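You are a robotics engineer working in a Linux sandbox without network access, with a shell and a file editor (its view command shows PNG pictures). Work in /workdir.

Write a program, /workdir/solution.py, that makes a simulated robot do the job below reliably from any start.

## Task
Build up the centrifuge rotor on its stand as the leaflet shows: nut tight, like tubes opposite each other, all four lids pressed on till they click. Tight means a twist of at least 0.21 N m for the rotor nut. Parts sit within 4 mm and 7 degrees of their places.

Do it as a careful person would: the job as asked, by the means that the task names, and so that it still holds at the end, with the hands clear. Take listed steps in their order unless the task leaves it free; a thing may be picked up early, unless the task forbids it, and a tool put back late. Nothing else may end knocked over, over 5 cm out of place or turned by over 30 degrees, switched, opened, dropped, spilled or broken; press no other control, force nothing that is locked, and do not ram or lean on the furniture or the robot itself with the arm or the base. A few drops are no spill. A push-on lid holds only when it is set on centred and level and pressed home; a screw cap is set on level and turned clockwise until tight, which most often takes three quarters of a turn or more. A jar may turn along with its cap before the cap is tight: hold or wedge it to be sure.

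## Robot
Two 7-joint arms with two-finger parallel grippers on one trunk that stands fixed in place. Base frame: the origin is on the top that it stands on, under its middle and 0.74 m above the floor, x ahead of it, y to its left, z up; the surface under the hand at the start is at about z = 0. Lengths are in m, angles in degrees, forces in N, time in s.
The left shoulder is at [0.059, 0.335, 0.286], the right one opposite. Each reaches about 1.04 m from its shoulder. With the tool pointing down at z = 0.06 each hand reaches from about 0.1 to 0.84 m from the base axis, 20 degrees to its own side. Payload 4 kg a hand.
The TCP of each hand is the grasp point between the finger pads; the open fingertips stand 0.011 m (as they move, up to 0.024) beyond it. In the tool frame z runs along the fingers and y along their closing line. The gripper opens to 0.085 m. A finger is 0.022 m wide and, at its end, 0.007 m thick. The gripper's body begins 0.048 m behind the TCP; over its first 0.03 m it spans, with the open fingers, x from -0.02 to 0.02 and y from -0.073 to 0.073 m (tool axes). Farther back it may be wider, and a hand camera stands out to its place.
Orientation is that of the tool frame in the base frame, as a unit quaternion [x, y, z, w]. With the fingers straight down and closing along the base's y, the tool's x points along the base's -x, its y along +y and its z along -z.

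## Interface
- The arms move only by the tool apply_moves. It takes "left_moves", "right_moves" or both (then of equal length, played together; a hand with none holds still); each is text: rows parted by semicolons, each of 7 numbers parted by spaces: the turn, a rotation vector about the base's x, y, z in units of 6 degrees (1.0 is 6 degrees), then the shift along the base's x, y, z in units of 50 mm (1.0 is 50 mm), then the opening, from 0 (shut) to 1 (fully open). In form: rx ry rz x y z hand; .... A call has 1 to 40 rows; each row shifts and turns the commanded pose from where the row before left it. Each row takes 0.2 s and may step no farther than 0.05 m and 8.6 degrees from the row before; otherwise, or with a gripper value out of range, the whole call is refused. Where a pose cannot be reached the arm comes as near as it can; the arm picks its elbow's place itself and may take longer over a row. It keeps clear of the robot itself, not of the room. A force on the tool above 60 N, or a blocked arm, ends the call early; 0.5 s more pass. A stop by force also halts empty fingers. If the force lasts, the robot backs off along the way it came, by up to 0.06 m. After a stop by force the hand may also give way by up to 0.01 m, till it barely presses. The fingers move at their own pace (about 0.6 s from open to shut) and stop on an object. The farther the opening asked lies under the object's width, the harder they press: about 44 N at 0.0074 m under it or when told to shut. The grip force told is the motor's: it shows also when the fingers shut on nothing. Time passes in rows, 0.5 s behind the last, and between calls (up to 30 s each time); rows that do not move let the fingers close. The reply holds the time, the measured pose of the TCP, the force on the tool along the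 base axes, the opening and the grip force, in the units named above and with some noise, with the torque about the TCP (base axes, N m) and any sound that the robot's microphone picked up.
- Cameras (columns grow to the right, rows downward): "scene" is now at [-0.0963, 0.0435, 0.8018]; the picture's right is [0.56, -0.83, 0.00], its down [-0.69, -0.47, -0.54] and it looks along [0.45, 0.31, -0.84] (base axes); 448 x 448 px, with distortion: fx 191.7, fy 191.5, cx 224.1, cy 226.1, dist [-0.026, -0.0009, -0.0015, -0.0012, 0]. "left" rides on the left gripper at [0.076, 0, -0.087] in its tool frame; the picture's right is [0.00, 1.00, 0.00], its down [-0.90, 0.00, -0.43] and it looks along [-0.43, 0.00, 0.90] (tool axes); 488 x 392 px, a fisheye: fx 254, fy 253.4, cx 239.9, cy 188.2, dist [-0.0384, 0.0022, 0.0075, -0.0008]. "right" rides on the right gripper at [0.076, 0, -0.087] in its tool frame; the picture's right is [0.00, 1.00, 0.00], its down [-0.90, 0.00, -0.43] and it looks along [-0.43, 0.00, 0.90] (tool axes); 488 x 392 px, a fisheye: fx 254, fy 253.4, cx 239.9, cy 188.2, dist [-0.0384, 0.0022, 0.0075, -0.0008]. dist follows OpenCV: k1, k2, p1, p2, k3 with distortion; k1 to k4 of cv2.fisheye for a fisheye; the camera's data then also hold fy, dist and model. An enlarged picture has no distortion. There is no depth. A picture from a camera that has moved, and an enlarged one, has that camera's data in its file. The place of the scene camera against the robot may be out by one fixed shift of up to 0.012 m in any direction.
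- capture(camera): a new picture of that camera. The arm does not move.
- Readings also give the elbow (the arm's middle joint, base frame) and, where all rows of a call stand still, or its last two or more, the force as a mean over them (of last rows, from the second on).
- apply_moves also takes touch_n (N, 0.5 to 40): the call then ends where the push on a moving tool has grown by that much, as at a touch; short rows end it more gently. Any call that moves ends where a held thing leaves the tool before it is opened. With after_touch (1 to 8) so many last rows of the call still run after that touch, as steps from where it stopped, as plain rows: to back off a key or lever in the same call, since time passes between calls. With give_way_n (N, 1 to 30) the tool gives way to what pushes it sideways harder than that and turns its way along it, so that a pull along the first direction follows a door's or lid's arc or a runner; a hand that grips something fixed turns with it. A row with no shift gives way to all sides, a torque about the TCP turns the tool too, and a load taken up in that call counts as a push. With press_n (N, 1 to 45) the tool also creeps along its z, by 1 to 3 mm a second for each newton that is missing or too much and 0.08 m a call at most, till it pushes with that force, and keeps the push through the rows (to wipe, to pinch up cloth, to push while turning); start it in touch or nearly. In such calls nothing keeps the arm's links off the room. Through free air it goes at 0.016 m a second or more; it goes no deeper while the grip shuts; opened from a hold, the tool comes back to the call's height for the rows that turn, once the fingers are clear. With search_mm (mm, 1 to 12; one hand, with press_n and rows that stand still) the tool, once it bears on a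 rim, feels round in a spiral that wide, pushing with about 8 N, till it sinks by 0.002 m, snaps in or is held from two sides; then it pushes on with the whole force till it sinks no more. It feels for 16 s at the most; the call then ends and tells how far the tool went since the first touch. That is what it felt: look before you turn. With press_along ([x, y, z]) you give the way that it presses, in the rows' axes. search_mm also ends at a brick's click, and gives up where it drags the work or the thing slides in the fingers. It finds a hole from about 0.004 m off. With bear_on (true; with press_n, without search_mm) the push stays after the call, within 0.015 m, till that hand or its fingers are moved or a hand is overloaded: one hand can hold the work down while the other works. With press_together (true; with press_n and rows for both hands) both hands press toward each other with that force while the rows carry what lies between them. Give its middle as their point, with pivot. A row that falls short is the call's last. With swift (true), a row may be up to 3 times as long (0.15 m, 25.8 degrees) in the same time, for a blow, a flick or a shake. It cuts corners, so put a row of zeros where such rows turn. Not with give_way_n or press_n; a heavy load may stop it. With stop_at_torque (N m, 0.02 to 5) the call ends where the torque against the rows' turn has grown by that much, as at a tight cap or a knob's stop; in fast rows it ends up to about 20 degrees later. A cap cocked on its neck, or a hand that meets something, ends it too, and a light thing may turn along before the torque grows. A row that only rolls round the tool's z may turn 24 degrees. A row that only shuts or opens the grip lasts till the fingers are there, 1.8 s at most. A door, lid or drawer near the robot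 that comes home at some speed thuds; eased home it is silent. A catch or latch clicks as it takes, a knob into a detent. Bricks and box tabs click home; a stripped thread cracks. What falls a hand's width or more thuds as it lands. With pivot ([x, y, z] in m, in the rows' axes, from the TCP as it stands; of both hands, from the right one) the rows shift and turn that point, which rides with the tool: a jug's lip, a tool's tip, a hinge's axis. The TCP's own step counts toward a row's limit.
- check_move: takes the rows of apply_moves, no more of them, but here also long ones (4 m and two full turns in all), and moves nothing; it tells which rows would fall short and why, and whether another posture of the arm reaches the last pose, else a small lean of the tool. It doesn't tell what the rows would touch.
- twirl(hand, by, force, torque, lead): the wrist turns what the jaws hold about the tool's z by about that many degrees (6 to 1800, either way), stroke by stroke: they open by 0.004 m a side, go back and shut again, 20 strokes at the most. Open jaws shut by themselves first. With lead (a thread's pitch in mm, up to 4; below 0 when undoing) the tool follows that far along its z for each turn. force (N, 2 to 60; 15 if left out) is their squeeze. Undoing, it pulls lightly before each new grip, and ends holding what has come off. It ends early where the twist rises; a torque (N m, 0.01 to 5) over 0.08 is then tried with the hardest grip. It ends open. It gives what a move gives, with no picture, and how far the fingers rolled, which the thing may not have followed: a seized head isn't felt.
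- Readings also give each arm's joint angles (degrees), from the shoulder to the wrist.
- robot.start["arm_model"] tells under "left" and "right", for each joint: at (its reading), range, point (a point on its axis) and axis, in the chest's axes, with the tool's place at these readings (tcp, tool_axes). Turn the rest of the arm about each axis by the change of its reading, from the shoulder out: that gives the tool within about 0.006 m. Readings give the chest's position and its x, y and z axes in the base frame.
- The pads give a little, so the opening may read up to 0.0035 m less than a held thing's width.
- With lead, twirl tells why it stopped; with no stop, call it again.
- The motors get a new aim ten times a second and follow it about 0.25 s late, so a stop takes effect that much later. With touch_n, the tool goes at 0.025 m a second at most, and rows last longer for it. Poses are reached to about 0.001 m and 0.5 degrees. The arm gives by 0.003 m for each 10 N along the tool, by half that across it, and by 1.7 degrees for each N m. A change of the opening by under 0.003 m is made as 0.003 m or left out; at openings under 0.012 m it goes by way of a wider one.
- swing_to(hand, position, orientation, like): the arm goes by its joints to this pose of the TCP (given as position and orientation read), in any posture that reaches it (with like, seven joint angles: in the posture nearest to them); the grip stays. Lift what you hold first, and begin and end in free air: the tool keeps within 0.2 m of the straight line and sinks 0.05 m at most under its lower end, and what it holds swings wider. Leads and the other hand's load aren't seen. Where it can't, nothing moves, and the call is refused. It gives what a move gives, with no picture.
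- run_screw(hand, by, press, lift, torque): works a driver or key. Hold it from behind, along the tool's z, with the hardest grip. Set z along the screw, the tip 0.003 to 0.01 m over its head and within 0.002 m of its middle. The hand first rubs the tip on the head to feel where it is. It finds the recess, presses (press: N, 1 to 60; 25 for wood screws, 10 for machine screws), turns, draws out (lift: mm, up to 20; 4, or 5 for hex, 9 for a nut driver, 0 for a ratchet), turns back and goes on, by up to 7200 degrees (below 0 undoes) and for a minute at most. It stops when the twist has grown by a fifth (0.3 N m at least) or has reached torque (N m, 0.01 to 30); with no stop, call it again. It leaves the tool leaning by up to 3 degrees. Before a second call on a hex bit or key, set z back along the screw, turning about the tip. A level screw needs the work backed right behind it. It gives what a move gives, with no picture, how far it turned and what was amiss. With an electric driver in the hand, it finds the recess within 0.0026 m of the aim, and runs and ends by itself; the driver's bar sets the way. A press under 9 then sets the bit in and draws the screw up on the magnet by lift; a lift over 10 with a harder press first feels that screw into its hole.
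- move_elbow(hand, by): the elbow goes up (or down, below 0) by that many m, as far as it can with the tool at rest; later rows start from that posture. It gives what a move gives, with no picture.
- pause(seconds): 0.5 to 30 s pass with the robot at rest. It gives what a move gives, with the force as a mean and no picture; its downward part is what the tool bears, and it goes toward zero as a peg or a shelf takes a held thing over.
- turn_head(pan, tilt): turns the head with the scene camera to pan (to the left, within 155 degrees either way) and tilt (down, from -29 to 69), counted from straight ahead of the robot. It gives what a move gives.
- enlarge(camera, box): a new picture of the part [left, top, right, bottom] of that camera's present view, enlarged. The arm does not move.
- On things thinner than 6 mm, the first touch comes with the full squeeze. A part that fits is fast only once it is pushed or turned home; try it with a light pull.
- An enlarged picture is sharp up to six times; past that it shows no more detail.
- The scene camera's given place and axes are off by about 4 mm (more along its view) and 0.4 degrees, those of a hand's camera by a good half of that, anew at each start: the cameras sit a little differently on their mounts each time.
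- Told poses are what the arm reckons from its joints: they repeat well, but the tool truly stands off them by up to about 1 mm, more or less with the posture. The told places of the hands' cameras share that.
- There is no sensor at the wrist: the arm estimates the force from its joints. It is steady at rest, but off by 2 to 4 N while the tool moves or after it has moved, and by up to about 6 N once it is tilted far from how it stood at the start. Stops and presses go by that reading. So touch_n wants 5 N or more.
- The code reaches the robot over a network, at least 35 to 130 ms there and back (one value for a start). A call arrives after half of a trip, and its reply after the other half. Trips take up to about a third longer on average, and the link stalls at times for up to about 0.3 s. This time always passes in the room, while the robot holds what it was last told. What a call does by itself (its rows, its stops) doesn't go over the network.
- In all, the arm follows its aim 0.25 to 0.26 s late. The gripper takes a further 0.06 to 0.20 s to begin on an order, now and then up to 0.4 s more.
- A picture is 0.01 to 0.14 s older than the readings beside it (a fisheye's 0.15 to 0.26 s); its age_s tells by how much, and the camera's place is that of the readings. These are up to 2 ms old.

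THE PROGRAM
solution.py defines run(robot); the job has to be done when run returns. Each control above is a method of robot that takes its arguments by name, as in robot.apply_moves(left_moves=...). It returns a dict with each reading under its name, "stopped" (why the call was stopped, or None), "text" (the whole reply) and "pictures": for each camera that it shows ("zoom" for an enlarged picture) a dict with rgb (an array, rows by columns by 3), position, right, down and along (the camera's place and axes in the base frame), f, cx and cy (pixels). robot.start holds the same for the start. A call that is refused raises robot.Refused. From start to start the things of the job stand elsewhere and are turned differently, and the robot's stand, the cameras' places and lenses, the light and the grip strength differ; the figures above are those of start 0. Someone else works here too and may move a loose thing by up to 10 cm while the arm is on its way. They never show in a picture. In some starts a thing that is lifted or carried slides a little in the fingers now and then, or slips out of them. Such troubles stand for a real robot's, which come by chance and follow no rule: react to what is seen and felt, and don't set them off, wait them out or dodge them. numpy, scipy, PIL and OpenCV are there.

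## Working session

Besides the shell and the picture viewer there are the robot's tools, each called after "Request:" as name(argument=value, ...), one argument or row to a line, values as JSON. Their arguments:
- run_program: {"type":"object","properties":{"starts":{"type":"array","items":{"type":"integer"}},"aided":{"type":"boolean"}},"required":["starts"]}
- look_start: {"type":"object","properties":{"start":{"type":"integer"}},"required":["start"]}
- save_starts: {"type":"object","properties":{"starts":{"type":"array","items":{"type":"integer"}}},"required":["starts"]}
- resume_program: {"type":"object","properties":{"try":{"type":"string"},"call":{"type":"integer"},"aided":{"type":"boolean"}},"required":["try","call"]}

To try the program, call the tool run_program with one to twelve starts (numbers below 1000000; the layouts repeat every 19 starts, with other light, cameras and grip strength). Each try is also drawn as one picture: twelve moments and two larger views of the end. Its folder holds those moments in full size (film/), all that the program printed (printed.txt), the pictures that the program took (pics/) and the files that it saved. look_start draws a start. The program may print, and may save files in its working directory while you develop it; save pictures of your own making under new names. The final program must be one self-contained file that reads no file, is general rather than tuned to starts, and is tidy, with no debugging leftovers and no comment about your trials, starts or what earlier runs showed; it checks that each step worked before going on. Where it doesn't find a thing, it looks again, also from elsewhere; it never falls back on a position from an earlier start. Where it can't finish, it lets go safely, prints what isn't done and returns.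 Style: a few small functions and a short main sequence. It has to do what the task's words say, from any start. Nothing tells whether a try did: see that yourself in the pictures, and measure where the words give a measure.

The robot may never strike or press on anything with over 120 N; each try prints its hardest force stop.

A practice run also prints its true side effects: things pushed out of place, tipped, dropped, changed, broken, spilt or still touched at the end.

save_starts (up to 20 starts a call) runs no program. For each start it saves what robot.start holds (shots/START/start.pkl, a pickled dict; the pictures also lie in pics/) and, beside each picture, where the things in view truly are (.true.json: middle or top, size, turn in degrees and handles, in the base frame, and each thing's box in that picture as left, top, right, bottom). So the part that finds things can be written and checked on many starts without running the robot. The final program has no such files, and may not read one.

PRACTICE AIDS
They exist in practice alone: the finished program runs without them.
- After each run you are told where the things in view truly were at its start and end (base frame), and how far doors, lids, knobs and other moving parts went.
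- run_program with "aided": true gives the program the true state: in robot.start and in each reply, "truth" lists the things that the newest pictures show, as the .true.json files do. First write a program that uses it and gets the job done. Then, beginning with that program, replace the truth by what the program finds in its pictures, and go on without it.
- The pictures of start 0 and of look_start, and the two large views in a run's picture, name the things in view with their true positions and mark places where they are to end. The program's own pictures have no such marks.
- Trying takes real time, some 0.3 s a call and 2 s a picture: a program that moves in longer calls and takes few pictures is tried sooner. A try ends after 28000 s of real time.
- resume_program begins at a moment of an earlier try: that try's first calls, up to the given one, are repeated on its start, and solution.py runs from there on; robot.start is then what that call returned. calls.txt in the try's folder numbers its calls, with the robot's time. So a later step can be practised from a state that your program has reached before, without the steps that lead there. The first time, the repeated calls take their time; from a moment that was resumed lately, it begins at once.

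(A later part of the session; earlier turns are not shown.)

```bash
cd /workdir && wc -l src/*.py && cat x_force3.py && tail -5 solution.py
```

```text
  145 src/a_kin.py
  122 src/b_parts.py
   82 src/c_pic.py
  196 src/d_find.py
  192 src/e_arm.py
  218 src/f_look.py
  544 src/g_job.py
 1499 total

_lift, _seat, _survey = lift_out, measure_seat, survey; DROP = [None, None]; SURVEYS = [0]
def drop(bench, h):
    arm, kind, o = bench.arm, bench.taken.kind, bench.arm.opening
    log('DROP', kind.name, round(h, 3), f1((arm.tool @ bench.held)[:3, 3], 1e3)); print('DROP', kind.name, round(h, 2))
    arm.opening = min(kind.width + .02, OPEN); arm.move(shifted(arm.tool, .03 * UP + .02 * heading(h * 1e5))); arm.grip(o)
    raise Trouble('forced drop')
def lift_out(bench):
    if DROP[0] is None: return _lift(bench)
    h, DROP[0] = DROP[0], None
    if h < .16: bench.arm.move(shifted(bench.arm.tool, (h + .05 * (bench.taken.kind is NARROW_TUBE)) * UP))
    else: _lift(bench)
    drop(bench, h)
def measure_seat(bench, kind, slot):
    seat = _seat(bench, kind, slot)
    if DROP[1] is None: return seat
    u, DROP[1] = DROP[1], None; arm = bench.arm
    arm.move(shifted(arm.tool, u * (seat - arm.tool @ bench.held)[:3, 3] * [1, 1, 0]))
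    drop(bench, u)
def survey(bench):
    SURVEYS[0] += 1
    if SURVEYS[0] > 3: raise Trouble('enough surveys')
    return _survey(bench)

_pick, _push, PUSHED = pick, push_clear, [0]
def push_clear(bench, part):
    log('PLAN push', part.kind.name, f1(part.middle, 1e3), 'yaw', round(bearing(part.frame[:3, 2]))); r = _push(bench, part); log('  -> pushed', r); return r
def pick(bench, kind, slot):
    for part in [p for p in bench.loose if p.kind is kind and 60 < lean(p.frame) < 120][:1]:
        if PUSHED[0] < 1: PUSHED[0] += push_clear(bench, part)
    return _pick(bench, kind, slot)

def run(robot):
    arms = [Arm(robot, side) for side in ("left", "right")][::1 if robot.start["head pan, tilt"][0] > 0 else -1]
    bench = find_bench(*arms)
    rng = np.random.default_rng(int(abs(bench.stand.foot[0]) * 1e7))
    drops = set(rng.choice(18, 3, replace=False).tolist() + [int(rng.integers(2, 6))])
    rng2 = np.random.default_rng(int(abs(bench.stand.foot[1]) * 1e7))
    over = {int(rng2.integers(a, b)) for a, b in ((6, 14), (12, 18))}
    for i, (kind, slot) in enumerate(STEPS):
        need = None if kind is YOKE else (YOKE, None) if slot is None or kind is BUCKET else (TUBES.get(kind, BUCKET), slot)
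        if need and need not in bench.fitted: continue
        DROP[0] = rng.uniform(.07, .19) if i in drops and i not in over else None
        DROP[1] = rng2.uniform(.1, .85) if i in over else None; SURVEYS[0] = 0
        if not fit_part(bench, kind, slot):
            print('FAILED', kind.name); DROP[:] = None, None
            with suppress(Trouble):
                if bench.taken and holding(bench.arm): set_down(bench)
            bench.taken = None; bench.arm.grip(OPEN)
            break
    print('fitted', len(bench.fitted))
            with suppress(Trouble):
                if bench.taken and holding(bench.arm): set_down(bench)
            bench.taken = None; bench.arm.grip(OPEN)
            break
    print('fitted', len(bench.fitted))
```

```bash
cd /workdir && cat src/g_job.py
```

```text
# ---------------------------------------------------------------- taking parts


def bench_costs(bench, paths, opening, obstacles):
    """Like path_costs; it also keeps the wrist high over the leaflet."""
    joints, costs = path_costs(bench.arm.side, paths, opening, obstacles)
    wrist = place(paths[:, -1], np.array([[0, 0, -0.12], [0, 0, -WRIST_TO_TCP]]))
    return joints, costs + np.interp((bench.inward(wrist) - wrist[..., 2]).max(1), [0.04, 0.08], [0, 40])


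def seat_costs(bench, kind, slot, goals):
    paths = seat_paths(bench.seat(kind, slot), goals)
    return paths, *bench_costs(bench, paths, kind.width + JAW_PLAY, bench.obstacles(*bench.beneath(slot)))


def seating_grips(bench, kind, slot):
    """The grips from which the part can be seated, and how hard that is from each."""
    grips = top_grips(kind)
    costs = seat_costs(bench, kind, slot, bench.seat(kind, slot) @ grips.reshape(-1, 4, 4))[2]
    fold = 2 if kind is BUCKET else len(YAWS)
    costs = np.tile(costs.reshape(fold, -1).min(0), fold).reshape(YAWS.shape)
    askew = abs(wrap(YAWS, 360 / (kind.fold or len(YAWS))))
    costs += np.where(askew > 30, 12, (askew / 20) ** 2) + (np.minimum(PITCHES, 0) / 8) ** 2
    return grips[costs < np.inf], costs[costs < np.inf]


def moving_grips(kind):
    """Grips anywhere along the part; shallow ones cost more, and those from which it can only be laid down."""
    shares = (0.16, 0.25) if kind is BUCKET else (0.2, 0.45, 0.65, 0.88)
    yaw, pitch, share, shallow = map(np.ravel, np.meshgrid(YAWS[:, 0], np.arange(-135.0, 136, 7.5), shares, [0, 0.006]))
    axes = tool_axes(yaw, pitch)
    grips = pose(np.outer(share * kind.height, UP) - (PAD + shallow)[:, None] * axes[..., 2], axes)
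    stands = (pitch > -18) & (pitch < 70) & (grips[:, 2, 3] > min(0.3 * kind.height, 0.022))
    costs = np.where(stands, 0, 10) + 2 * (share - 0.6) ** 2 + 800 * shallow
    centres, radii = hand_spheres(kind.width)
    body = centres[:, 2] < -0.06
    clear = gaps(place(grips, centres[body]), radii[body], [Part(kind, np.eye(4))]) > 0
    return grips[clear], costs[clear]


def retry_costs(bench, tools):
    """Extra costs for tool poses like those with which this step has failed."""
    costs = np.zeros(len(tools))
    for failed in bench.failed:
        alike = np.interp((tools[:, :3, :3] * failed[:3, :3]).sum((1, 2)), [2.8, 3], [0, 8])
        costs += alike * (flat(tools[:, :3, 3] - failed[:3, 3]) < 0.015)
    return costs


def grasp_options(part, grips, costs):
    """Tool poses that take the part as it rests with the fingertips off the top, and their costs."""
    grasps = part.frame @ grips
    tips = grasps[:, 2, 3] + (PAD + 0.011) * grasps[:, 2, 2] - 0.011 * abs(grasps[:, 2, 0])
    costs = costs + ((180 - lean(grasps)) / 25) ** 2 + (grasps[:, 2, 1] / 0.2) ** 2
    usable = (lean(grasps) > 105) & (abs(grasps[:, 2, 1]) < 0.72) & (tips > -0.008)
    return shifted(grasps, np.maximum(0.002 - tips, 0)[:, None] * UP)[usable], costs[usable]


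def neighbours(bench, part):
    """The things to keep the hand off when taking the part: all but those that it sits in."""
    axis = np.linspace(part.foot, part.at(part.kind.height), 5)[None]
    holders = bench.obstacles(*[other for other in bench.loose if other.kind is not RACK])
    holders = [other for other in holders if lean(part.frame) < 30 and gaps(axis, 0, [other])[0] <= 0]
    return bench.obstacles(part, *holders)


def plan_pick(bench, parts, grips):
    """The easiest of the parts, the path to its grasp and the joints that start it; None where there is no way."""
    plans = []
    for part in parts:
        grasps, costs = grasp_options(part, *grips)
        if len(grasps):
            paths = pick_paths(grasps)
            joints, tight = bench_costs(bench, paths, part.kind.width + JAW_PLAY, neighbours(bench, part))
            costs = costs + tight + retry_costs(bench, grasps)
            plans.append((costs.min(), part, paths[costs.argmin()], joints[costs.argmin()]))
    cost, *plan = min(plans, key=lambda plan: plan[0], default=[np.inf])
    return plan if cost < np.inf else None


def holding(arm):
    """Whether something keeps the fingers from shutting as far as they were told."""
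    return arm.read("width") > arm.opening + 0.003


def check_surroundings(bench, part):
    """Makes sure that nothing new stands round the part or on its way to the stand."""
    middle, reach = (part.foot + bench.stand.foot) / 2, flat(part.foot - bench.stand.foot) / 2 + 0.1
    for seen in detect([bench.arm.capture()], KINDS[2:], middle, reach):
        known = any(flat(seen.foot - other.middle) < other.kind.radius + 0.015 for other in bench.obstacles())
        if seen.score > 0.4 and not known and flat(seen.foot - bench.stand.foot) > STAND.radius + 0.04:
            raise Trouble(f"a {seen.kind.name} has been moved")


def look_at(bench, part):
    twist = 12 * bool(part.kind.fold or not part.upright)
    seen = measure(bench, part, [8, 8, 4 * (part.kind in TUBES and part.upright), 0, 0, twist])
    if not seen:
        bench.forget(part)
        raise Trouble(f"the {part.kind.name} is not where it was")
    part.frame = seen.frame


def reach_for(bench, part, path):
    """From over the part, looks at it and lowers the open fingers round it."""
    arm, kind, before = bench.arm, part.kind, part.frame
    look_at(bench, part)
    stands = abs(part.frame[2, 2]) > 0.97
    change = pose(part.foot - before[:3, 3]) if stands else part.frame @ np.linalg.inv(before)
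    grasp, top = change @ path[2], place(part.frame, kind.hull())[:, 2].max()
    arm.opening = kind.width + JAW_PLAY
    arm.go(backed_off(grasp, max(top + 0.034 - grasp[2, 3], 0)))
    arm.move(grasp, touch_n=8)
    arm.arrive(grasp)
    if not measure(bench, part, [3, 3, 3, 0, 0, 0]):
        raise Trouble(f"the {kind.name} is not between the fingers")


def carry(bench, *goals, joints=None):
    """Moves with the held part, by a swing where joints are given."""
    arm, kind = bench.arm, bench.taken.kind
    arm.move(*goals) if joints is None else arm.swing(*goals, joints)
    if not holding(arm):
        raise Trouble(f"the {kind.name} has slipped out")
    arm.arrive(goals[-1])


def is_clear(bench, tools):
    """Whether the hand and its part keep off all things at these tool poses."""
    centres, radii = hand_spheres(bench.taken.kind.width)
    hull = place(bench.held, bench.taken.kind.hull())
    return gaps(place(tools, np.r_[centres, hull]), np.r_[radii, 0 * hull[:, 0]], bench.obstacles()).min() > 0.016


def lift_out(bench):
    """Carries the taken part up to the stand, no higher than the things on the way ask for, and lifts it there."""
    tool, part = bench.arm.tool, bench.taken
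    ahead = (bench.stand.foot - part.middle) * [1, 1, 0]
    ahead = unit(ahead) * max(flat(ahead) - STAND.radius - part.kind.radius - 0.03, 0)
    way, top = between(tool, shifted(tool, ahead), 30), max(OVER_ROTOR - part.foot[2], 0.06)
    lift = next((lift for lift in np.arange(0.025, top, 0.015) if is_clear(bench, shifted(way, lift * UP))), top)
    carry(bench, *shifted(way[[0, -1]], lift * UP), shifted(way[-1], top * UP))


def approach(bench, part, path, joints):
    bench.trying, bench.searched = path[2], []
    withdraw(bench.arm)
    bench.arm.swing(path[0], joints)
    bench.arm.go(path[1])
    return part, path


def take(bench, parts, grips):
    """Grips the easiest of the parts and lifts it out; False where none can be gripped."""
    arm, plan = bench.arm, plan_pick(bench, parts, grips)
    if plan and plan[0].kind is BUCKET and plan[0].upright:
        look_at(bench, approach(bench, *plan)[0])
        plan = plan_pick(bench, plan[:1], grips)
    if not plan:
        return False
    part, path = approach(bench, *plan)
    if len(bench.failed) < 2:
        check_surroundings(bench, part)
    reach_for(bench, part, path)
    arm.grip(part.kind.width - 0.012 if part.kind.width > 0.03 else 0)
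    if not holding(arm) or arm.read("width") > part.kind.width + 0.004:
        arm.grip(part.kind.width + JAW_PLAY)
        raise Trouble(f"the {part.kind.name} is not gripped as it should be")
    bench.taken, bench.held = part, np.linalg.inv(arm.tool) @ part.frame
    bench.held[1, 3] = 0
    bench.forget(part)
    lift_out(bench)
    return True


def let_go(bench, opening):
    bench.arm.grip(opening)
    bench.taken = None
    withdraw(bench.arm)


def regrip_costs(bench, kind, frames):
    """How hard it is to take a part that lies at each of the frames by its top."""
    axes = tool_axes(bearing(frames[:, :3, 2]), np.full(len(frames), -25.0))
    grasps = raised(pose(place(frames, 0.9 * kind.height * UP[None])[:, 0] + PAD * UP, axes), 0.027)
    return np.minimum(bench_costs(bench, pick_paths(grasps), kind.width + JAW_PLAY, bench.obstacles())[1], 30)


def free_places(bench):
    """Places between those where the parts first stood, well apart and the roomiest first, with their costs."""
    spots, chosen = np.array(bench.places), []
    costs = 60 * np.maximum(0.12 - gaps(spots[:, None], 0, bench.obstacles()), 0)
    costs += (np.maximum(abs(flat(spots - SHOULDER[bench.arm.side]) - 0.48) - 0.15, 0) / 0.1) ** 2
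    for index in costs.argsort():
        if all(flat(spots[index] - other) > 0.04 for other, _ in chosen):
            chosen.append((spots[index], costs[index]))
    return chosen[:16]


def set_down(bench):
    """Stands the held part on a free place, or lays it there where it or the grip asks for that."""
    arm, kind, others = bench.arm, bench.taken.kind, bench.obstacles()
    level = pose(np.zeros(3), turn("z", 90 - bearing(bench.held[1, :3])))
    tilts = {YOKE: [0.0], NARROW_TUBE: [90.0, -90.0]}.get(kind, [0.0, 90.0, -90.0, 180.0])
    ways = product(free_places(bench), tilts, YAWS[:, 0])
    frames, crowding = joined(([kind.resting(spot, tilt, yaw) @ level], [cost]) for (spot, cost), tilt, yaw in ways)
    paths, opening = pick_paths(frames @ np.linalg.inv(bench.held)), min(kind.width + 0.03, OPEN)
    joints, costs = bench_costs(bench, paths, opening, others)
    costs += crowding + retry_costs(bench, paths[:, 2])
    costs += np.select([lean(frames) > 135, lean(frames) > 45], [60, 11 + regrip_costs(bench, kind, frames)])
    costs[gaps(place(frames, kind.hull()), 0, others) < 0.002] = np.inf
    best = costs.argmin()
    if costs[best] == np.inf:
        raise Trouble(f"the {kind.name} cannot be set down as it is held")
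    bench.trying = paths[best, 2]
    withdraw(arm)
    carry(bench, paths[best, 0], joints=joints[best])
    carry(bench, paths[best, 1])
    arm.move(shifted(paths[best, 2], -0.004 * UP), touch_n=8)
    bench.loose.append(Part(kind, frames[best]))
    let_go(bench, opening)


def take_neighbour(bench, parts):
    """Takes the nearest loose thing that may keep the hand from one of the parts."""
    def distance(other):
        return min(gaps(place(part.frame, part.kind.hull())[None], 0, [other])[0] for part in parts)

    others = [other for other in bench.loose if other.kind not in (RACK, NARROW_TUBE, parts[0].kind)]
    for other in sorted(others, key=distance):
        if distance(other) < 0.08 and take(bench, [other], moving_grips(other.kind)):
            bench.places = [spot for spot in bench.places if flat(spot - other.middle) > 0.05]
            return True
    return False


def plan_push(bench, part):
    """The path to a push along a fallen part, the joints that start it and its shift; None where none gains room."""
    kind, others, plans = part.kind, bench.obstacles(part), []
    axis, axes = np.linspace(part.foot, part.at(kind.height), 7), tool_axes(YAWS, PITCHES)[:, :12:2].reshape(-1, 3, 3)
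    for (behind, ahead), length in product((axis[[0, -1]], axis[[-1, 0]]), (0.06, 0.09, 0.12, 0.15)):
        way = unit((ahead - behind) * [1, 1, 0])
        room = gaps(axis + np.linspace(0, length, 6)[:, None, None] * way, kind.width / 2, others)
        if room.min() > min(room[0], 0) - 0.006 and room[-1] > 0.004 and bench.inward(ahead + length * way) < 0.17:
            tips = raised(pose(behind - 0.025 * way - 0.008 * UP, axes), 0.008)
            paths = pick_paths(shifted(tips, -0.024 * axes[..., 2]))
            joints, costs = bench_costs(bench, paths, 0, bench.obstacles())
            for shift in np.linspace(0.25, 1, 4)[:, None] * (length + 0.015) * way:
                costs += bench_costs(bench, shifted(paths[:, 2:], shift), 0, others)[1] / 4
            costs += retry_costs(bench, paths[:, 2]) - 100 * min(room[-1], 0.05)
            plans.append((costs.min(), paths[costs.argmin()], joints[costs.argmin()], shift))
    cost, *plan = min(plans, key=lambda plan: plan[0], default=[np.inf])
    return plan if cost < np.inf else None


def push_clear(bench, part):
    """Slides a fallen part lengthwise out of a tight place with the shut fingers; False where that cannot be done."""
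    arm, plan = bench.arm, lean(part.frame) > 30 and plan_push(bench, part)
    if not plan:
        return False
    path, joints, shift = plan
    arm.opening = 0
    approach(bench, part, path, joints)
    bench.forget(part)
    if not arm.move(path[2], touch_n=8):
        arm.move(shifted(path[2], shift), touch_n=15)
    withdraw(arm)
    arm.grip(OPEN)
    bench.loose += filter(None, [examine(bench, (part.middle + shift - 0.015 * unit(shift)) * [1, 1, 0])])
    return True


def pick(bench, kind, slot):
    """Takes a part by a grip from which it can be seated; where there is none, it first moves the part or another."""
    seating = seating_grips(bench, kind, slot)
    for _ in range(9):
        parts = [part for part in bench.loose if part.kind is kind]
        fallen = [part for part in parts if not part.upright or part.foot[2] > 0.008]
        parts = [part for part in fallen if flat(part.middle - bench.stand.foot) < STAND.radius + 0.03] or parts
        if take(bench, [part for part in parts if part.upright or kind is not BUCKET], seating):
            return
        if not parts:
            break
        if take(bench, parts, moving_grips(kind)) or not push_clear(bench, parts[0]):
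            if not bench.taken and not take_neighbour(bench, parts):
                break
            measure_held(bench)
            set_down(bench)
    raise Trouble(f"no {kind.name} can be taken")


# ---------------------------------------------------------------- seating parts


def measure_held(bench):
    """Finds how the part lies in the fingers now."""
    arm, kind = bench.arm, bench.taken.kind
    frame = arm.tool @ bench.held
    axis, jaws = frame[:3, 2], arm.tool[:3, 1]
    pivot = pose(arm.tool[:3, 3] + PAD * arm.tool[:3, 2], np.c_[np.cross(jaws, axis), jaws, axis])
    pictures, twist = [arm.close_up(kind, frame, 0.02)], 4 * (kind is YOKE)
    near = fit(pictures, kind, frame, [2, 0.6, 4, 0, 0, twist], pivot)
    far = fit(pictures, kind, frame, [12, 0.6, 20, 0, 20, twist], pivot)
    seen = far if far.score > near.score + 0.05 else near
    if seen.score < FAINT_FIT:
        raise Trouble(f"the {kind.name} does not show in the fingers")
    bench.held = np.linalg.inv(arm.tool) @ seen.frame


def measure_seat(bench, kind, slot):
    """Looks at what takes the part and gives the pose of the part's foot in it."""
    if kind is YOKE:
        base, slack = bench.stand, [8, 8, 0, 0, 0, 0]
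    elif kind in (NUT, BUCKET):
        base, slack = bench.fitted[YOKE, None], [6, 6, 0, 0, 0, 10]
    else:
        base, slack = bench.fitted[TUBES.get(kind, BUCKET), slot], [5, 5, 0, 0, 0, 0]
    seen = measure(bench, base, slack)
    if not seen:
        pictures = [bench.arm.capture()]
        follow_stand(bench, detect(pictures, [STAND], bench.stand.foot, 0.12), pictures)
        raise Trouble(f"the {base.kind.name} is not where it was")
    base.frame = seen.frame
    seat = bench.seat(kind, slot)
    return seat if kind in (YOKE, NUT, BUCKET) else shifted(seat, (base.foot - seat[:3, 3]) * [1, 1, 0])


def bring(bench, path, joints):
    """Carries the part to where its seat shows: straight where the arm can and the way is clear, else by a swing."""
    arm, way = bench.arm, between(bench.arm.tool, path[1], 12)
    along, cost = postures(arm.side, np.r_[way, path[2:]][None])
    now = arm.read("joint angles")
    easy = cost[0] < 5 and along[0, 0, 5] * now[5] > 0 and abs(along[0, 0, 6] - now[6]) < 90
    if not easy or not is_clear(bench, way) or len(bench.failed) > 2:
        withdraw(arm)
        carry(bench, path[0], joints=joints)
    carry(bench, path[1])


def lower(bench, foot_at):
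    """Lowers the held part till it bears, and feels for the way in where that is too soon."""
    arm, kind = bench.arm, bench.taken.kind
    home, entry = HOME[kind]
    lowest, enough = (0.013, 0.022) if kind in TUBES.values() else (-0.008, 0.004) if kind is NUT else (-0.004, 0.009)

    def over_home():
        if not holding(arm):
            raise Trouble(f"the {kind.name} has slipped out")
        return (arm.tool @ bench.held)[2, 3] - home

    if not arm.move(foot_at(entry + 0.004), touch_n=10):
        arm.move(foot_at(home + lowest), touch_n=10)
    if over_home() > enough:
        arm.rows(np.zeros((3, 6)), press_n=10, search_mm=4, press_along=[0, 0, -1])
    if over_home() > enough:
        raise Trouble(f"the {kind.name} did not go in")
    if kind is NUT and over_home() < lowest / 2:
        bench.held = bench.held @ NUT.ends[1]
        raise Trouble("the nut meets no thread, so it is upside down")


def insert(bench, kind, slot):
    """Brings the held part to its seat, lines it up by sight, lowers it and lets go."""
    arm, (home, entry) = bench.arm, HOME[kind]
    turns = pose(np.zeros(3), turn("z", np.arange(0.0, 360, 180 if kind is BUCKET else 10)))
    paths, joints, costs = seat_costs(bench, kind, slot, bench.seat(kind, slot) @ turns @ np.linalg.inv(bench.held))
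    costs += (abs(joints - arm.read("joint angles")).max(1) / 180) ** 2 + retry_costs(bench, paths[:, -1])
    best = costs.argmin()
    if costs[best] == np.inf:
        raise Trouble(f"the {kind.name} cannot be seated as it is held")
    bench.trying = paths[best, -1]
    bring(bench, paths[best], joints[best])
    seat = measure_seat(bench, kind, slot) @ turns[best]
    bench.aim = Part(kind, seat)

    def foot_at(height):
        return shifted(seat, (height - home) * UP) @ np.linalg.inv(bench.held)

    measure_held(bench)
    carry(bench, foot_at(OVER_ROTOR))
    arm.move(foot_at(entry + 0.012), touch_n=10)
    measure_held(bench)
    lower(bench, foot_at)
    let_go(bench, kind.width + JAW_PLAY)


def hover_upright(bench, part):
    """Brings the open hand, fingers straight down, over a part on the rotor; gives the path down to its foot."""
    arm = bench.arm
    paths = pick_paths(pose(part.at(0.0245), tool_axes(YAWS[:, 0], 0 * YAWS[:, 0])))
    joints, costs = path_costs(arm.side, paths, part.kind.width + JAW_PLAY, [])
    best = (costs + (abs(joints - arm.read("joint angles")).max(1) / 60) ** 2).argmin()
    withdraw(arm)
    arm.swing(paths[best, 0], joints[best])
    arm.opening = OPEN
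    return paths[best]


def inspect(bench, seat):
    """The part as it sits in or on its seat, seen from two sides, or None."""
    arm, kind, pictures = bench.arm, seat.kind, []
    over = raised(hover_upright(bench, seat)[2], 0.22)
    for side in (-0.045, 0.045):
        arm.go(over @ pose([-0.03, side, 0]))
        pictures.append(close_up(bench, seat, 0.018))
    twist, top = 8 * bool(kind.fold), shifted(seat.frame, kind.height * UP)
    seen = fit(pictures, kind, seat.frame, [4, 4, 5, 0, 0, twist])
    if seen.score < CLEAR_FIT + 0.1 or not at_home(seen, seat):
        rise = 0.01 * UP
        askew = fit(pictures, kind, shifted(seat.frame, rise), [10, 10, 20, 12, 12, twist], shifted(top, rise))
        seen = max(seen, askew, key=lambda part: part.score - 0.03 * (part is askew))
    return seen if seen.score > CLEAR_FIT and has_colour(pictures[0], bench.grey, seen) else None


def lined_up(seen, seat):
    off = seen.at(seen.kind.height) - seat.at(seat.kind.height)
    turned = abs(wrap(bearing(seen.frame[:3, 0]) - bearing(seat.frame[:3, 0]), 180)) * (seen.kind is BUCKET)
    return flat(off) < 0.0045 and lean(seen.frame) < 6 and turned < 6


def at_home(seen, seat):
    return lined_up(seen, seat) and abs(seen.middle[2] - seat.middle[2]) < 0.0035


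# ---------------------------------------------------------------- making parts fast

NUT_TIGHT, NUT_TORQUE, NUT_PITCH = 0.095, 0.35, 1.5


def tighten(bench, nut):
    arm, path = bench.arm, hover_upright(bench, nut)
    arm.go(path[1])
    reach_for(bench, nut, path)
    for _ in range(6):
        reply = arm.call("twirl", hand=arm.side, by=720, force=20, torque=NUT_TORQUE, lead=NUT_PITCH)
        if "torque asked" in reply["text"]:
            return
    raise Trouble("the nut does not come tight")


def press_home(arm, part, force):
    """Presses on the top or the rim of a seated part, harder step by step, till it clicks or up to force."""
    top, clicks = pose(part.at(part.kind.height + 0.024), arm.tool[:3, :3]), arm.clicks
    arm.grip(part.kind.mouth)
    arm.go(shifted(top, 0.015 * UP))
    at_rest = arm.read("wrist_force")[2]
    arm.move(shifted(top, -0.015 * UP), touch_n=6)
    pushed = np.zeros(3)
    while arm.clicks == clicks and arm.read("wrist_force")[2] - at_rest < force and pushed[2] > -0.06:
        step = (top - arm.tool)[:3, 3] * [1, 1, 0] - 0.003 * UP
        arm.move(shifted(arm.tool, step))
        pushed += step
    arm.move(shifted(arm.tool, -pushed))
    arm.move(shifted(arm.tool, 0.03 * UP))


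def make_fast(bench, seen, slot, clicks):
    """Tightens the nut or presses home what needs it, and books the part once it shows in its place."""
    arm, kind, seat = bench.arm, seen.kind, bench.aim
    if kind is NUT:
        tighten(bench, seen)
        seat.frame = shifted(seat.frame, (NUT_TIGHT - seat.foot[2]) * UP)
        seen = inspect(bench, seat)
    elif lined_up(seen, seat) and (not at_home(seen, seat) or (kind is LID and arm.clicks == clicks)):
        press_home(arm, seen, 50 if kind is LID else 20)
        seen = inspect(bench, seat)
    if not seen or not at_home(seen, seat):
        raise Trouble(f"the {kind.name} is not home")
    if kind is LID and arm.clicks == clicks:
        raise Trouble("the lid did not click")
    level = turn("z", bearing(seen.frame[:3, 0]))
    bench.fitted[kind, slot] = Part(kind, pose(np.r_[seen.foot[:2], seat.foot[2]], level))
    withdraw(arm)


# ---------------------------------------------------------------- the job

STEPS = [(YOKE, None), (NUT, None), *[(BUCKET, slot) for slot in (0, 2, 1, 3)],
         (NARROW_ADAPTER, 0), (NARROW_ADAPTER, 2), (WIDE_ADAPTER, 1), (WIDE_ADAPTER, 3),
         (NARROW_TUBE, 0), (NARROW_TUBE, 2), (WIDE_TUBE, 1), (WIDE_TUBE, 3), *[(LID, slot) for slot in (0, 2, 1, 3)]]


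def recover(bench, kind):
    """Gets the hand clear after a trouble and finds out how things are; gives the part if it is in its seat."""
    if not holding(bench.arm):
        bench.taken = None
    withdraw(bench.arm)
    if bench.taken and (bench.taken.kind is not kind or bench.held[2, 2] > -0.25):
        return set_down(bench)
    if bench.taken and len(bench.failed) % 3 == 0:
        set_down(bench)
    if bench.taken:
        return None
    seen = bench.aim and inspect(bench, bench.aim)
    if not seen:
        withdraw(bench.arm)
        survey(bench)
    return seen


def fit_part(bench, kind, slot):
    """Takes a part, seats it and makes it fast; where a step goes wrong, it looks again and goes on from there."""
    clicks, bench.aim, bench.failed = bench.arm.clicks, None, []
    for attempt in range(10):
        try:
            seen = recover(bench, kind) if attempt else None
            if seen and attempt % 3 == 2 and not (kind is LID and bench.arm.clicks > clicks):
                take(bench, [seen], seating_grips(bench, kind, slot))
            elif not seen and not bench.taken:
                pick(bench, kind, slot)
            if bench.taken:
                insert(bench, kind, slot)
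                seen = inspect(bench, bench.aim)
            if not seen:
                raise Trouble(f"the {kind.name} is not in its seat")
            make_fast(bench, seen, slot, clicks)
            return True
        except Trouble as trouble:
            print(f"Looking again: {trouble}")
            bench.failed.append(bench.trying)
    return False


def give_up(bench, steps):
    """Sets down what the hand still holds, and tells what is left undone."""
    try:
        if bench and bench.taken and holding(bench.arm):
            set_down(bench)
        elif bench:
            withdraw(bench.arm)
    except Trouble as trouble:
        print(f"Stopping: {trouble}")
    print("Not fitted:", ", ".join(kind.name for kind, _ in steps))


def run(robot):
    arms = [Arm(robot, side) for side in ("left", "right")][::1 if robot.start["head pan, tilt"][0] > 0 else -1]
    bench = find_bench(*arms) or find_bench(*arms[::-1])
    for done, step in enumerate(STEPS):
        if not bench or not fit_part(bench, *step):
            return give_up(bench, STEPS[done:])
    print("The rotor is built up.")
```

```bash
cd /workdir && cat src/e_arm.py src/f_look.py
```

```text
# ---------------------------------------------------------------- the robot

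OPEN = 0.085


class Trouble(Exception):
    """A step did not work out."""


class Refusal(Trouble):
    """The robot refused a call and did not move."""


class Arm:
    def __init__(self, robot, side):
        self.robot, self.side, self.reply = robot, side, robot.start
        self.opening, self.clicks = OPEN, 0
        self.wide = Picture(robot.start["pictures"][side])
        self.mount, self.correction = np.linalg.inv(self.tool) @ self.wide.told, np.eye(4)

    def read(self, name):
        return np.array(self.reply[f"{self.side}_{name}"])

    @property
    def tool(self):
        return pose(self.read("position"), Rotation.from_quat(self.read("orientation")).as_matrix())

    def call(self, control, **arguments):
        try:
            self.reply = {**self.reply, **getattr(self.robot, control)(**arguments)}
        except self.robot.Refused as refusal:
            raise Refusal(f"{control} was refused: {refusal}") from refusal
        self.clicks += bool(re.search("heard:.*(snap|click)", self.reply["text"]))
        return self.reply

    def rows(self, rows, **options):
        text = ";".join(" ".join(f"{value:.5f}" for value in [*row, self.opening / OPEN]) for row in rows)
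        return self.call("apply_moves", **{f"{self.side}_moves": text}, **options)["stopped"]

    def move(self, *goals, **options):
        """Goes straight from goal to goal and tells why it stopped, if it did."""
        rows = []
        for start, goal in zip([self.tool, *goals], goals):
            shift, twist = (goal - start)[:3, 3], rotation_between(start, goal)
            count = int(max(np.linalg.norm(shift) / 0.025, np.linalg.norm(twist) / 6)) + 1
            rows += [np.r_[twist / 6, shift / 0.05] / count] * count
        return self.rows(rows + [np.zeros(6)], **options)

    def arrive(self, goal):
        if np.linalg.norm((goal - self.tool)[:3, 3]) > 0.006 or np.linalg.norm(rotation_between(self.tool, goal)) > 3:
            raise Trouble(f"the hand fell short ({self.reply['stopped']})")

    def go(self, goal):
        self.move(goal)
        self.arrive(goal)

    def swing(self, goal, joints=None):
        """Goes by the joints; where that is refused, in short swings by way of a high pose with the fingers down."""
        joints = postures(self.side, goal[None, None])[0][0, 0] if joints is None else joints
        try:
            self.swing_directly(goal, joints)
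        except Refusal:
            midway = ((self.tool + goal)[:3, 3] / 2 - SHOULDER[self.side]) * [1, 1, 0]
            high = pose(SHOULDER[self.side] + 0.42 * unit(unit(midway) + [0.5, 0, 0]) + 0.1 * UP, tool_axes(0.0, 0.0))
            now = self.read("joint angles")
            via = np.r_[inverse(self.side, high, 0, 1)[:6], (now[6] + joints[6]) / 2]
            for step in np.r_[np.linspace(now, via, 4)[1:], np.linspace(via, joints, 4)[1:-1]]:
                self.swing_directly(raised(forward(self.side, step)[0], TRAVEL_HEIGHT), step)
            self.swing_directly(goal, joints)

    def swing_directly(self, goal, joints):
        orientation = Rotation.from_matrix(goal[:3, :3]).as_quat()
        self.call("swing_to", hand=self.side, position=goal[:3, 3].tolist(), orientation=orientation.tolist(),
                  like=joints.tolist())
        self.arrive(goal)

    def grip(self, opening):
        self.opening = float(np.clip(opening, 0, OPEN))
        self.rows([np.zeros(6)])

    def capture(self):
        self.wide = Picture(self.call("capture", camera=self.side)["pictures"][self.side], self.correction)
        return self.wide

    def close_up(self, kind, frame, margin=0.012):
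        """An enlarged picture of a part that is expected at frame."""
        self.wide.camera = self.tool @ self.mount @ self.correction
        pixels, size = self.wide.project(place(frame, kind.hull(margin))), np.array(self.wide.rgb.shape[1::-1])
        side = np.clip(np.ptp(pixels, axis=0).max(), 82, 300)
        corner = np.clip((pixels.min(0) + pixels.max(0) - side) / 2, 0, size - side)
        box = [int(value) for value in (*corner, *corner + side)]
        return Picture(self.call("enlarge", camera=self.side, box=box)["pictures"]["zoom"], self.correction)


# ---------------------------------------------------------------- choosing poses

TRAVEL_HEIGHT, LIFT, OVER_ROTOR, JAW_PLAY, ABOVE_LUGS = 0.31, 0.14, 0.17, 0.012, 0.013
PAD = 0.0105  # from the TCP to the middle of what the fingers cover when they hold something
YAWS, PITCHES = np.meshgrid(np.arange(0.0, 360, 10), np.arange(-20.0, 71, 5), indexing="ij")
ROBOT = [Part(Kind("mast", 0, None, [(50, 800)]), pose([-0.01, 0, 0])),
         *[Part(Kind("shoulder", 0, None, [(52, 400)]), pose(point * [1, 1, 0])) for point in SHOULDER.values()]]


def hand_spheres(opening):
    """Centres in the tool frame and radii of spheres that fill the gripper, its camera and the wrist."""
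    h = opening * 500
    finger = [(6, h + 3, 16, 6), (6, h + 4, 4, 6), (5, h + 6, -8, 8), (4, h + 12, -19, 11), (0, h + 20, -30, 12),
              (8, h + 5, -34, 12), (0, h / 2 + 42, -52, 13), (0, 56, -74, 15), (0, 22, -68, 22)]
    spheres = [(a * x, b * y, z, r) for x, y, z, r in finger for a in (1, -1) for b in (1, -1)]
    spheres += [(0, 0, -105, 42), (0, 0, -145, 45), (0, 0, -195, 50), (0, 0, -250, 55), (76, 0, -102, 28)]
    spheres = np.unique(spheres, axis=0) / 1000
    return spheres[:, :3], spheres[:, 3]


def gaps(centres, radii, obstacles):
    """The least gap between any of each set of spheres and the obstacles."""
    least = np.full(len(centres), 1.0)
    for part in obstacles:
        kind, local = part.kind, place(np.linalg.inv(part.frame), centres)
        out = flat(local) - kind.radius
        if kind.fold == 4:
            out = np.maximum(out, abs(local[..., :2]).max(-1) - kind.lines[0][:, 0].max())
        solids = [(out, kind.height)]
        if kind in (STAND, YOKE):
            solids = [(out, kind.rim[0][0, 2]), (flat(local) - kind.outside[1, 0], kind.height)]
        for out, height in solids:
            over = abs(local[..., 2] - height / 2) - height / 2
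            least = np.minimum(least, (np.hypot(np.maximum(out, 0), np.maximum(over, 0)) - radii).min(-1))
    return least


def path_costs(side, paths, opening, obstacles):
    """The first joint angles of each path of tool poses, and how awkward or tight the path is."""
    joints, costs = postures(side, paths)
    centres, radii = hand_spheres(opening)
    _, elbow, wrist = forward(side, joints[:, -1])
    forearm = np.linspace(wrist, (elbow + wrist) / 2, 3, axis=1)
    centres, radii = np.concatenate([place(paths[:, -1], centres), forearm], 1), np.r_[radii, [0.06] * 3]
    gap, (hand, sizes) = gaps(centres, radii, [*obstacles, *ROBOT]), hand_spheres(OPEN)
    for tools in np.swapaxes(paths, 0, 1)[:-1]:
        gap = np.minimum(gap, gaps(place(tools, hand), sizes, ROBOT))
    blocked = (gap < 0.001) | ((centres[..., 2] - radii).min(1) < -0.001)
    return joints[:, 0], np.where(blocked, np.inf, costs + 6 * np.clip(1 - gap / 0.02, 0, 1) ** 2)


def top_grips(kind):
    """Tool poses that hold a part near its top, in its own frame, for each of YAWS and PITCHES."""
    axes = tool_axes(YAWS, PITCHES)
    height = kind.grip + 0.011 * (abs(axes[..., 2, 2]) + abs(axes[..., 2, 0]))
    height += ABOVE_LUGS * (kind is BUCKET) * (abs(wrap(YAWS, 180)) > 30)
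    return pose(height[..., None] * UP - PAD * axes[..., 2], axes)


def raised(tool, height):
    return shifted(tool, np.maximum(height - tool[..., 2:3, 3], 0) * UP)


def backed_off(tool, by):
    """The tool raised the steepest way on which its jaws do not move sideways."""
    return shifted(tool, by * unit(UP - tool[..., 2:3, 1] * tool[..., :3, 1]))


def pick_paths(grasp):
    """The poses on the way to a grasp: at travel height, over the part, and round it."""
    hover = backed_off(grasp, LIFT)
    back = np.clip(TRAVEL_HEIGHT - hover[..., 2:3, 3], 0, 0.15) * hover[..., :3, 2]
    return np.stack([raised(shifted(hover, -back), TRAVEL_HEIGHT), hover, grasp], -3)


def seat_paths(seat, goal):
    """The poses on the way to a seat: at travel height, where the seat shows past the held part, over it, and home."""
    over = shifted(goal, (OVER_ROTOR - seat[2, 3]) * UP)
    back = np.interp(180 - lean(goal), [18, 45, 60, 70], [0.06, 0.12, 0.18, 0.23])
    look = shifted(over, -back[..., None] * unit(goal[..., :3, 0] * [1, 1, 0]))
    return np.stack([raised(look, TRAVEL_HEIGHT), look, over, goal], -3)


def view_pose(side, point, yaw, slant=0.0):
    """An easy tool pose from which the point shows clear of the fingers, looking down and by slant toward yaw."""
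    axes = tool_axes(YAWS, PITCHES).reshape(-1, 3, 3)
    sight = axes @ unit(np.array([-0.27, 0, 0.96]))
    tools = pose(point - 0.44 * sight - axes @ [0.076, 0, -0.087], axes)
    costs = path_costs(side, tools[:, None], OPEN, [])[1] + 100 * np.maximum(TRAVEL_HEIGHT - tools[:, 2, 3], 0)
    if slant:
        costs += (flat(sight - slant * heading(yaw)) / 0.12) ** 2
    else:
        costs += (flat(sight) / 0.3) ** 2 + (wrap(YAWS.ravel() - yaw) / 40) ** 2
    if costs.min() == np.inf:
        raise Trouble("a place is out of sight")
    return tools[costs.argmin()]


# ---------------------------------------------------------------- looking over the bench

CLEAR_FIT, FAINT_FIT, SLOT_RADIUS, ROTOR_TOP, REACH = 0.24, 0.17, 0.078, 0.085, 0.56
CAMERA_DOUBT = np.array([0.004, 0.004, 0.004, 0.3, 0.3, 0.3])
# For each kind: the height of its foot when it is home, and where it first meets the rotor.
HOME = {YOKE: (0.061, 0.112), NUT: (0.104, 0.112), BUCKET: (0.013, 0.075), LID: (0.0865, 0.093),
        NARROW_ADAPTER: (0.017, 0.093), WIDE_ADAPTER: (0.017, 0.093),
        NARROW_TUBE: (0.021, 0.105), WIDE_TUBE: (0.021, 0.105)}
TUBES = {NARROW_TUBE: NARROW_ADAPTER, WIDE_TUBE: WIDE_ADAPTER}


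class Bench:
    """What is known of the stand, the parts fitted to it, the loose parts round it and the one in the hand."""

    def __init__(self, arm):
        self.arm, self.stand, self.fitted, self.loose = arm, None, {}, []
        self.taken, self.held, self.aim = None, None, None
        self.middle = SHOULDER[arm.side] * [1, 0.8, 0] + [0.47, 0, 0]
        self.first_views, self.places, self.grey = [], [], None
        self.trying, self.failed, self.searched = np.eye(4), [], []

    def obstacles(self, *but):
        return [part for part in [self.stand, *self.loose, *self.fitted.values()] if part not in but]

    def forget(self, part):
        self.loose = [other for other in self.loose if other is not part]

    def beneath(self, slot):
        return [self.stand] + [part for (kind, at), part in self.fitted.items() if at == slot or kind is YOKE]

    def missing(self):
        known = [part.kind for part in self.obstacles() if part]
        return [kind for kind in KINDS if known.count(kind) < kind.count and kind is not RACK]

    def inward(self, points):
        """How far the points lie from the stand toward the robot's other side, where the leaflet leans."""
        return (self.stand.foot[1] - points[..., 1]) * np.sign(SHOULDER[self.arm.side][1])

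    def seat(self, kind, slot):
        """Where the foot of a part belongs."""
        frame = self.fitted.get((YOKE, None), self.stand).frame
        if slot is not None:
            frame = frame @ pose(SLOT_RADIUS * heading(90.0 * slot), turn("z", 90.0 * slot + 90))
        return shifted(frame, (HOME[kind][0] - frame[2, 3]) * UP)


def close_up(bench, part, margin=0.012):
    """An enlarged picture of the part, with the parts that may hide some of it."""
    picture = bench.arm.close_up(part.kind, part.frame, margin)
    carried = [Part(bench.taken.kind, bench.arm.tool @ bench.held)] if bench.taken else []
    near = [other for other in bench.obstacles(part, bench.stand) if flat(other.foot - part.foot) < 0.09]
    picture.screens = near + carried
    return picture


def measure(bench, part, slack):
    """The part fitted anew to a close-up, or None where it does not show."""
    seen = fit([close_up(bench, part)], part.kind, part.frame, slack, None if part.upright else pose(part.middle))
    return seen if seen.score > (CLEAR_FIT if part.upright else FAINT_FIT) else None


def follow_stand(bench, found, pictures):
    """Takes over where the stand is now and how the rotor is turned, with all that is fitted to it."""
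    stand = next((part for part in found if part.kind is STAND and part.score > 0.2), bench.stand)
    yoke = bench.fitted.get((YOKE, None))
    if yoke:
        nearest = sorted(pictures, key=lambda picture: flat(picture.eye - stand.foot))[:2]
        seen = fit(nearest, YOKE, shifted(yoke.frame, stand.foot - bench.stand.foot), [4, 4, 0, 0, 0, 45])
        if seen.score < fit(nearest, YOKE, yoke.frame, [2, 2, 0, 0, 0, 2]).score + 0.04:
            return
        change = seen.frame @ np.linalg.inv(yoke.frame)
        for part in bench.fitted.values():
            part.frame = change @ part.frame
    bench.stand = stand


def view(arm, point, yaw, slant=0.0):
    arm.swing(view_pose(arm.side, point, yaw, slant))
    arm.call("pause", seconds=0.5)


def take_stock(bench, pictures):
    found = [part for part in detect(pictures, KINDS, bench.middle, REACH) if part.score > 0.2]
    follow_stand(bench, found, pictures)
    bench.loose = []
    for kind in KINDS[1:] if bench.stand else []:
        wanted = kind.count - sum(part.kind is kind for part in bench.fitted.values())
        parts = [part for part in found if part.kind is kind and flat(part.foot - bench.stand.foot) > STAND.radius]
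        bench.loose += parts[:wanted]


def examine(bench, spot):
    """Looks from above and from three sides for a missing part near the spot, however it rests; gives it or None."""
    def likely(parts):
        known = bench.obstacles(bench.stand, bench.fitted.get((YOKE, None)))
        parts = [part for part in parts if has_colour(pictures[0], bench.grey, part) and part.middle[2] > 0.004]
        parts = [part for part in parts if part.kind in TUBES or gaps(part.middle[None, None], 0, known)[0] > 0.005]
        return sorted(parts, key=lambda part: 0.06 * (part.kind is LID) - part.score)

    def refit(part):
        return fit_fallen(pictures, part.kind, part.frame, [6, 6, 14, 8 * (part.kind is YOKE), 16, 10])

    view(bench.arm, spot, 0.0)
    pictures, guesses = [close_up(bench, Part(STAND, pose(spot)), 0.0)], []
    on_rotor = bench.fitted and flat(spot - bench.stand.foot) < STAND.radius + 0.03
    for kind, floor in product(bench.missing(), (0.0, ROTOR_TOP) if on_rotor else (0.0,)):
        guesses += likely(ways_to_rest(pictures[0], kind, spot + floor * UP))[:4]
    for yaw in (0.0, 120.0, 240.0) if guesses else ():
        view(bench.arm, spot, yaw, 0.45)
        pictures.append(close_up(bench, Part(STAND, pose(spot)), 0.0))
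    for part in likely(map(refit, guesses))[:1]:
        seen = right_way_round(pictures, part)
        if seen.score > CLEAR_FIT + 0.06 * (seen.kind not in (NUT, *TUBES)):
            return seen


def find_strays(bench, pictures, known):
    """Keeps the known parts that still stand where they stood, and examines what is new till none is missing."""
    def stays(part, others):
        return any(other.kind is part.kind and flat(other.middle - part.middle) < 0.008 for other in others)

    moved = [part for part in bench.loose if not stays(part, known)]
    bench.loose = [part for part in known if stays(part, bench.loose)] + [part for part in moved if part.kind is RACK]
    likely = [part for part in known if not part.upright] + [part for part in moved if part.score > 0.3]
    tried, grid = [], plan_grid(bench.middle, REACH)
    while bench.missing() and len(tried) < 9 and len(bench.searched) < 18:
        spots = [part.middle * [1, 1, 0] for part in likely if part.kind in bench.missing()]
        fresh = changes(pictures, bench.first_views, bench.obstacles(bench.stand), grid)
        on_rotor = [bench.stand.foot + 0.05 * heading(yaw) for yaw in (0.0, 90.0, 180.0, 270.0) if bench.fitted]
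        spots += fresh[:2] + on_rotor + fresh[2:]
        spots = [spot for spot in spots if all(flat(spot - other) > 0.025 for other in tried + bench.searched)]
        if not spots:
            return
        tried.append(min(spots, key=lambda spot: bench.inward(spot) > 0.18))
        with suppress(Trouble):
            seen = examine(bench, tried[-1])
            bench.loose.append(seen) if seen else bench.searched.append(tried[-1])


def survey(bench):
    """Looks over the top in front of the arm, and again from other sides while parts are missing."""
    arm, pictures = bench.arm, []
    outward = np.sign(SHOULDER[arm.side][1])
    spots = [(x, y) for y, order in ((-0.18, 1), (0.12, -1)) for x in (0.14, 0.36, 0.58, 0.8)[::order]]
    arm.grip(OPEN)
    for yaw, offset in ((0, 0), (70, 0.08), (-70, -0.08)):
        for x, y in spots:
            view(arm, SHOULDER[arm.side] * [1, 1, 0] + [x + offset, y * outward, 0], yaw)
            pictures.append(arm.capture())
        known = bench.loose
        take_stock(bench, pictures)
        if bench.first_views:
            find_strays(bench, pictures, known)
        if not bench.stand or not bench.missing():
            break
    return pictures


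def calibrate(arm, part):
    """Finds how the hand camera truly sits, from one part seen at two heights and from opposite sides."""
    kind, views = part.kind, []
    for yaw in bearing(part.foot - SHOULDER[arm.side]) + np.array([-90.0, 90]):
        for back, height in ((0.12, 0.32), (0, 0.19), (0, 0.32)):
            goal = pose(part.foot - back * heading(yaw) + height * UP, tool_axes(yaw, 0.0))
            arm.swing(goal) if back else arm.go(goal)
            arm.call("pause", seconds=0.5)
            picture = arm.close_up(kind, part.frame, 0.018)
            seen = fit([picture], kind, part.frame, [14, 14, 6, 0, 0, 0])
            if seen.score < CLEAR_FIT:
                withdraw(arm)
                raise Trouble(f"the {kind.name} is not where it was")
            edges = kind.edges(seen.frame, picture.eye)
            views.append((picture, edge_matches(picture, picture.gradients(1.2), seen.frame, edges, 1.5)))

    def errors(guess):
        frame, misfits = shifted(part.frame, np.r_[guess[6:], 0] / 1000), []
        for picture, matches in views:
            picture.camera = picture.told @ nudge(guess[:6] * CAMERA_DOUBT)
            misfits.append(misfit(picture, frame, matches) * matches[3] * pixel_size(picture, part.foot) / 0.001)
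        return np.concatenate([guess[:6], *misfits])

    result = least_squares(errors, least_squares(errors, np.zeros(8)).x, loss="soft_l1", f_scale=0.5)
    if np.median(abs(result.fun)) > 0.2:
        raise Trouble("the views of one part do not agree")
    arm.correction = nudge(result.x[:6] * CAMERA_DOUBT)


def withdraw(arm):
    """Lifts the hand straight out of the parts, then up and back to travel height."""
    path = pick_paths(arm.tool)
    if arm.tool[2, 3] < TRAVEL_HEIGHT - 0.01:
        arm.move(path[1] if path[1, 2, 3] < TRAVEL_HEIGHT else raised(arm.tool, TRAVEL_HEIGHT))
    if arm.tool[2, 3] < TRAVEL_HEIGHT - 0.01:
        arm.move(path[0])


def find_bench(arm, idle):
    """Parks the idle arm and finds the parts before the other; None where the stand is not there."""
    idle.swing(pose(SHOULDER[idle.side] * [1, 1.3, 0] + [0.3, 0, 0.45], tool_axes(0.0, 0.0)))
    withdraw(arm)
    bench = Bench(arm)
    for attempt in range(3):
        pictures = survey(bench)
        marks = [part for part in bench.loose if part.kind in (BUCKET, WIDE_ADAPTER, NARROW_ADAPTER)]
        if len(marks) <= attempt:
            return None
        try:
            calibrate(arm, sorted(marks, key=lambda part: abs(flat(part.foot - SHOULDER[arm.side]) - 0.44))[attempt])
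            take_stock(bench, [Picture(picture.data, arm.correction) for picture in pictures])
            break
        except Trouble as trouble:
            print(f"Camera check: {trouble}")
    bench.first_views = pictures
    bench.places = [(a.foot + b.foot) * [0.5, 0.5, 0] for a, b in combinations_with_replacement(bench.loose, 2)]
    bench.grey = np.median([top_grey(picture.rgb) for picture in pictures], 0)
    return bench
```

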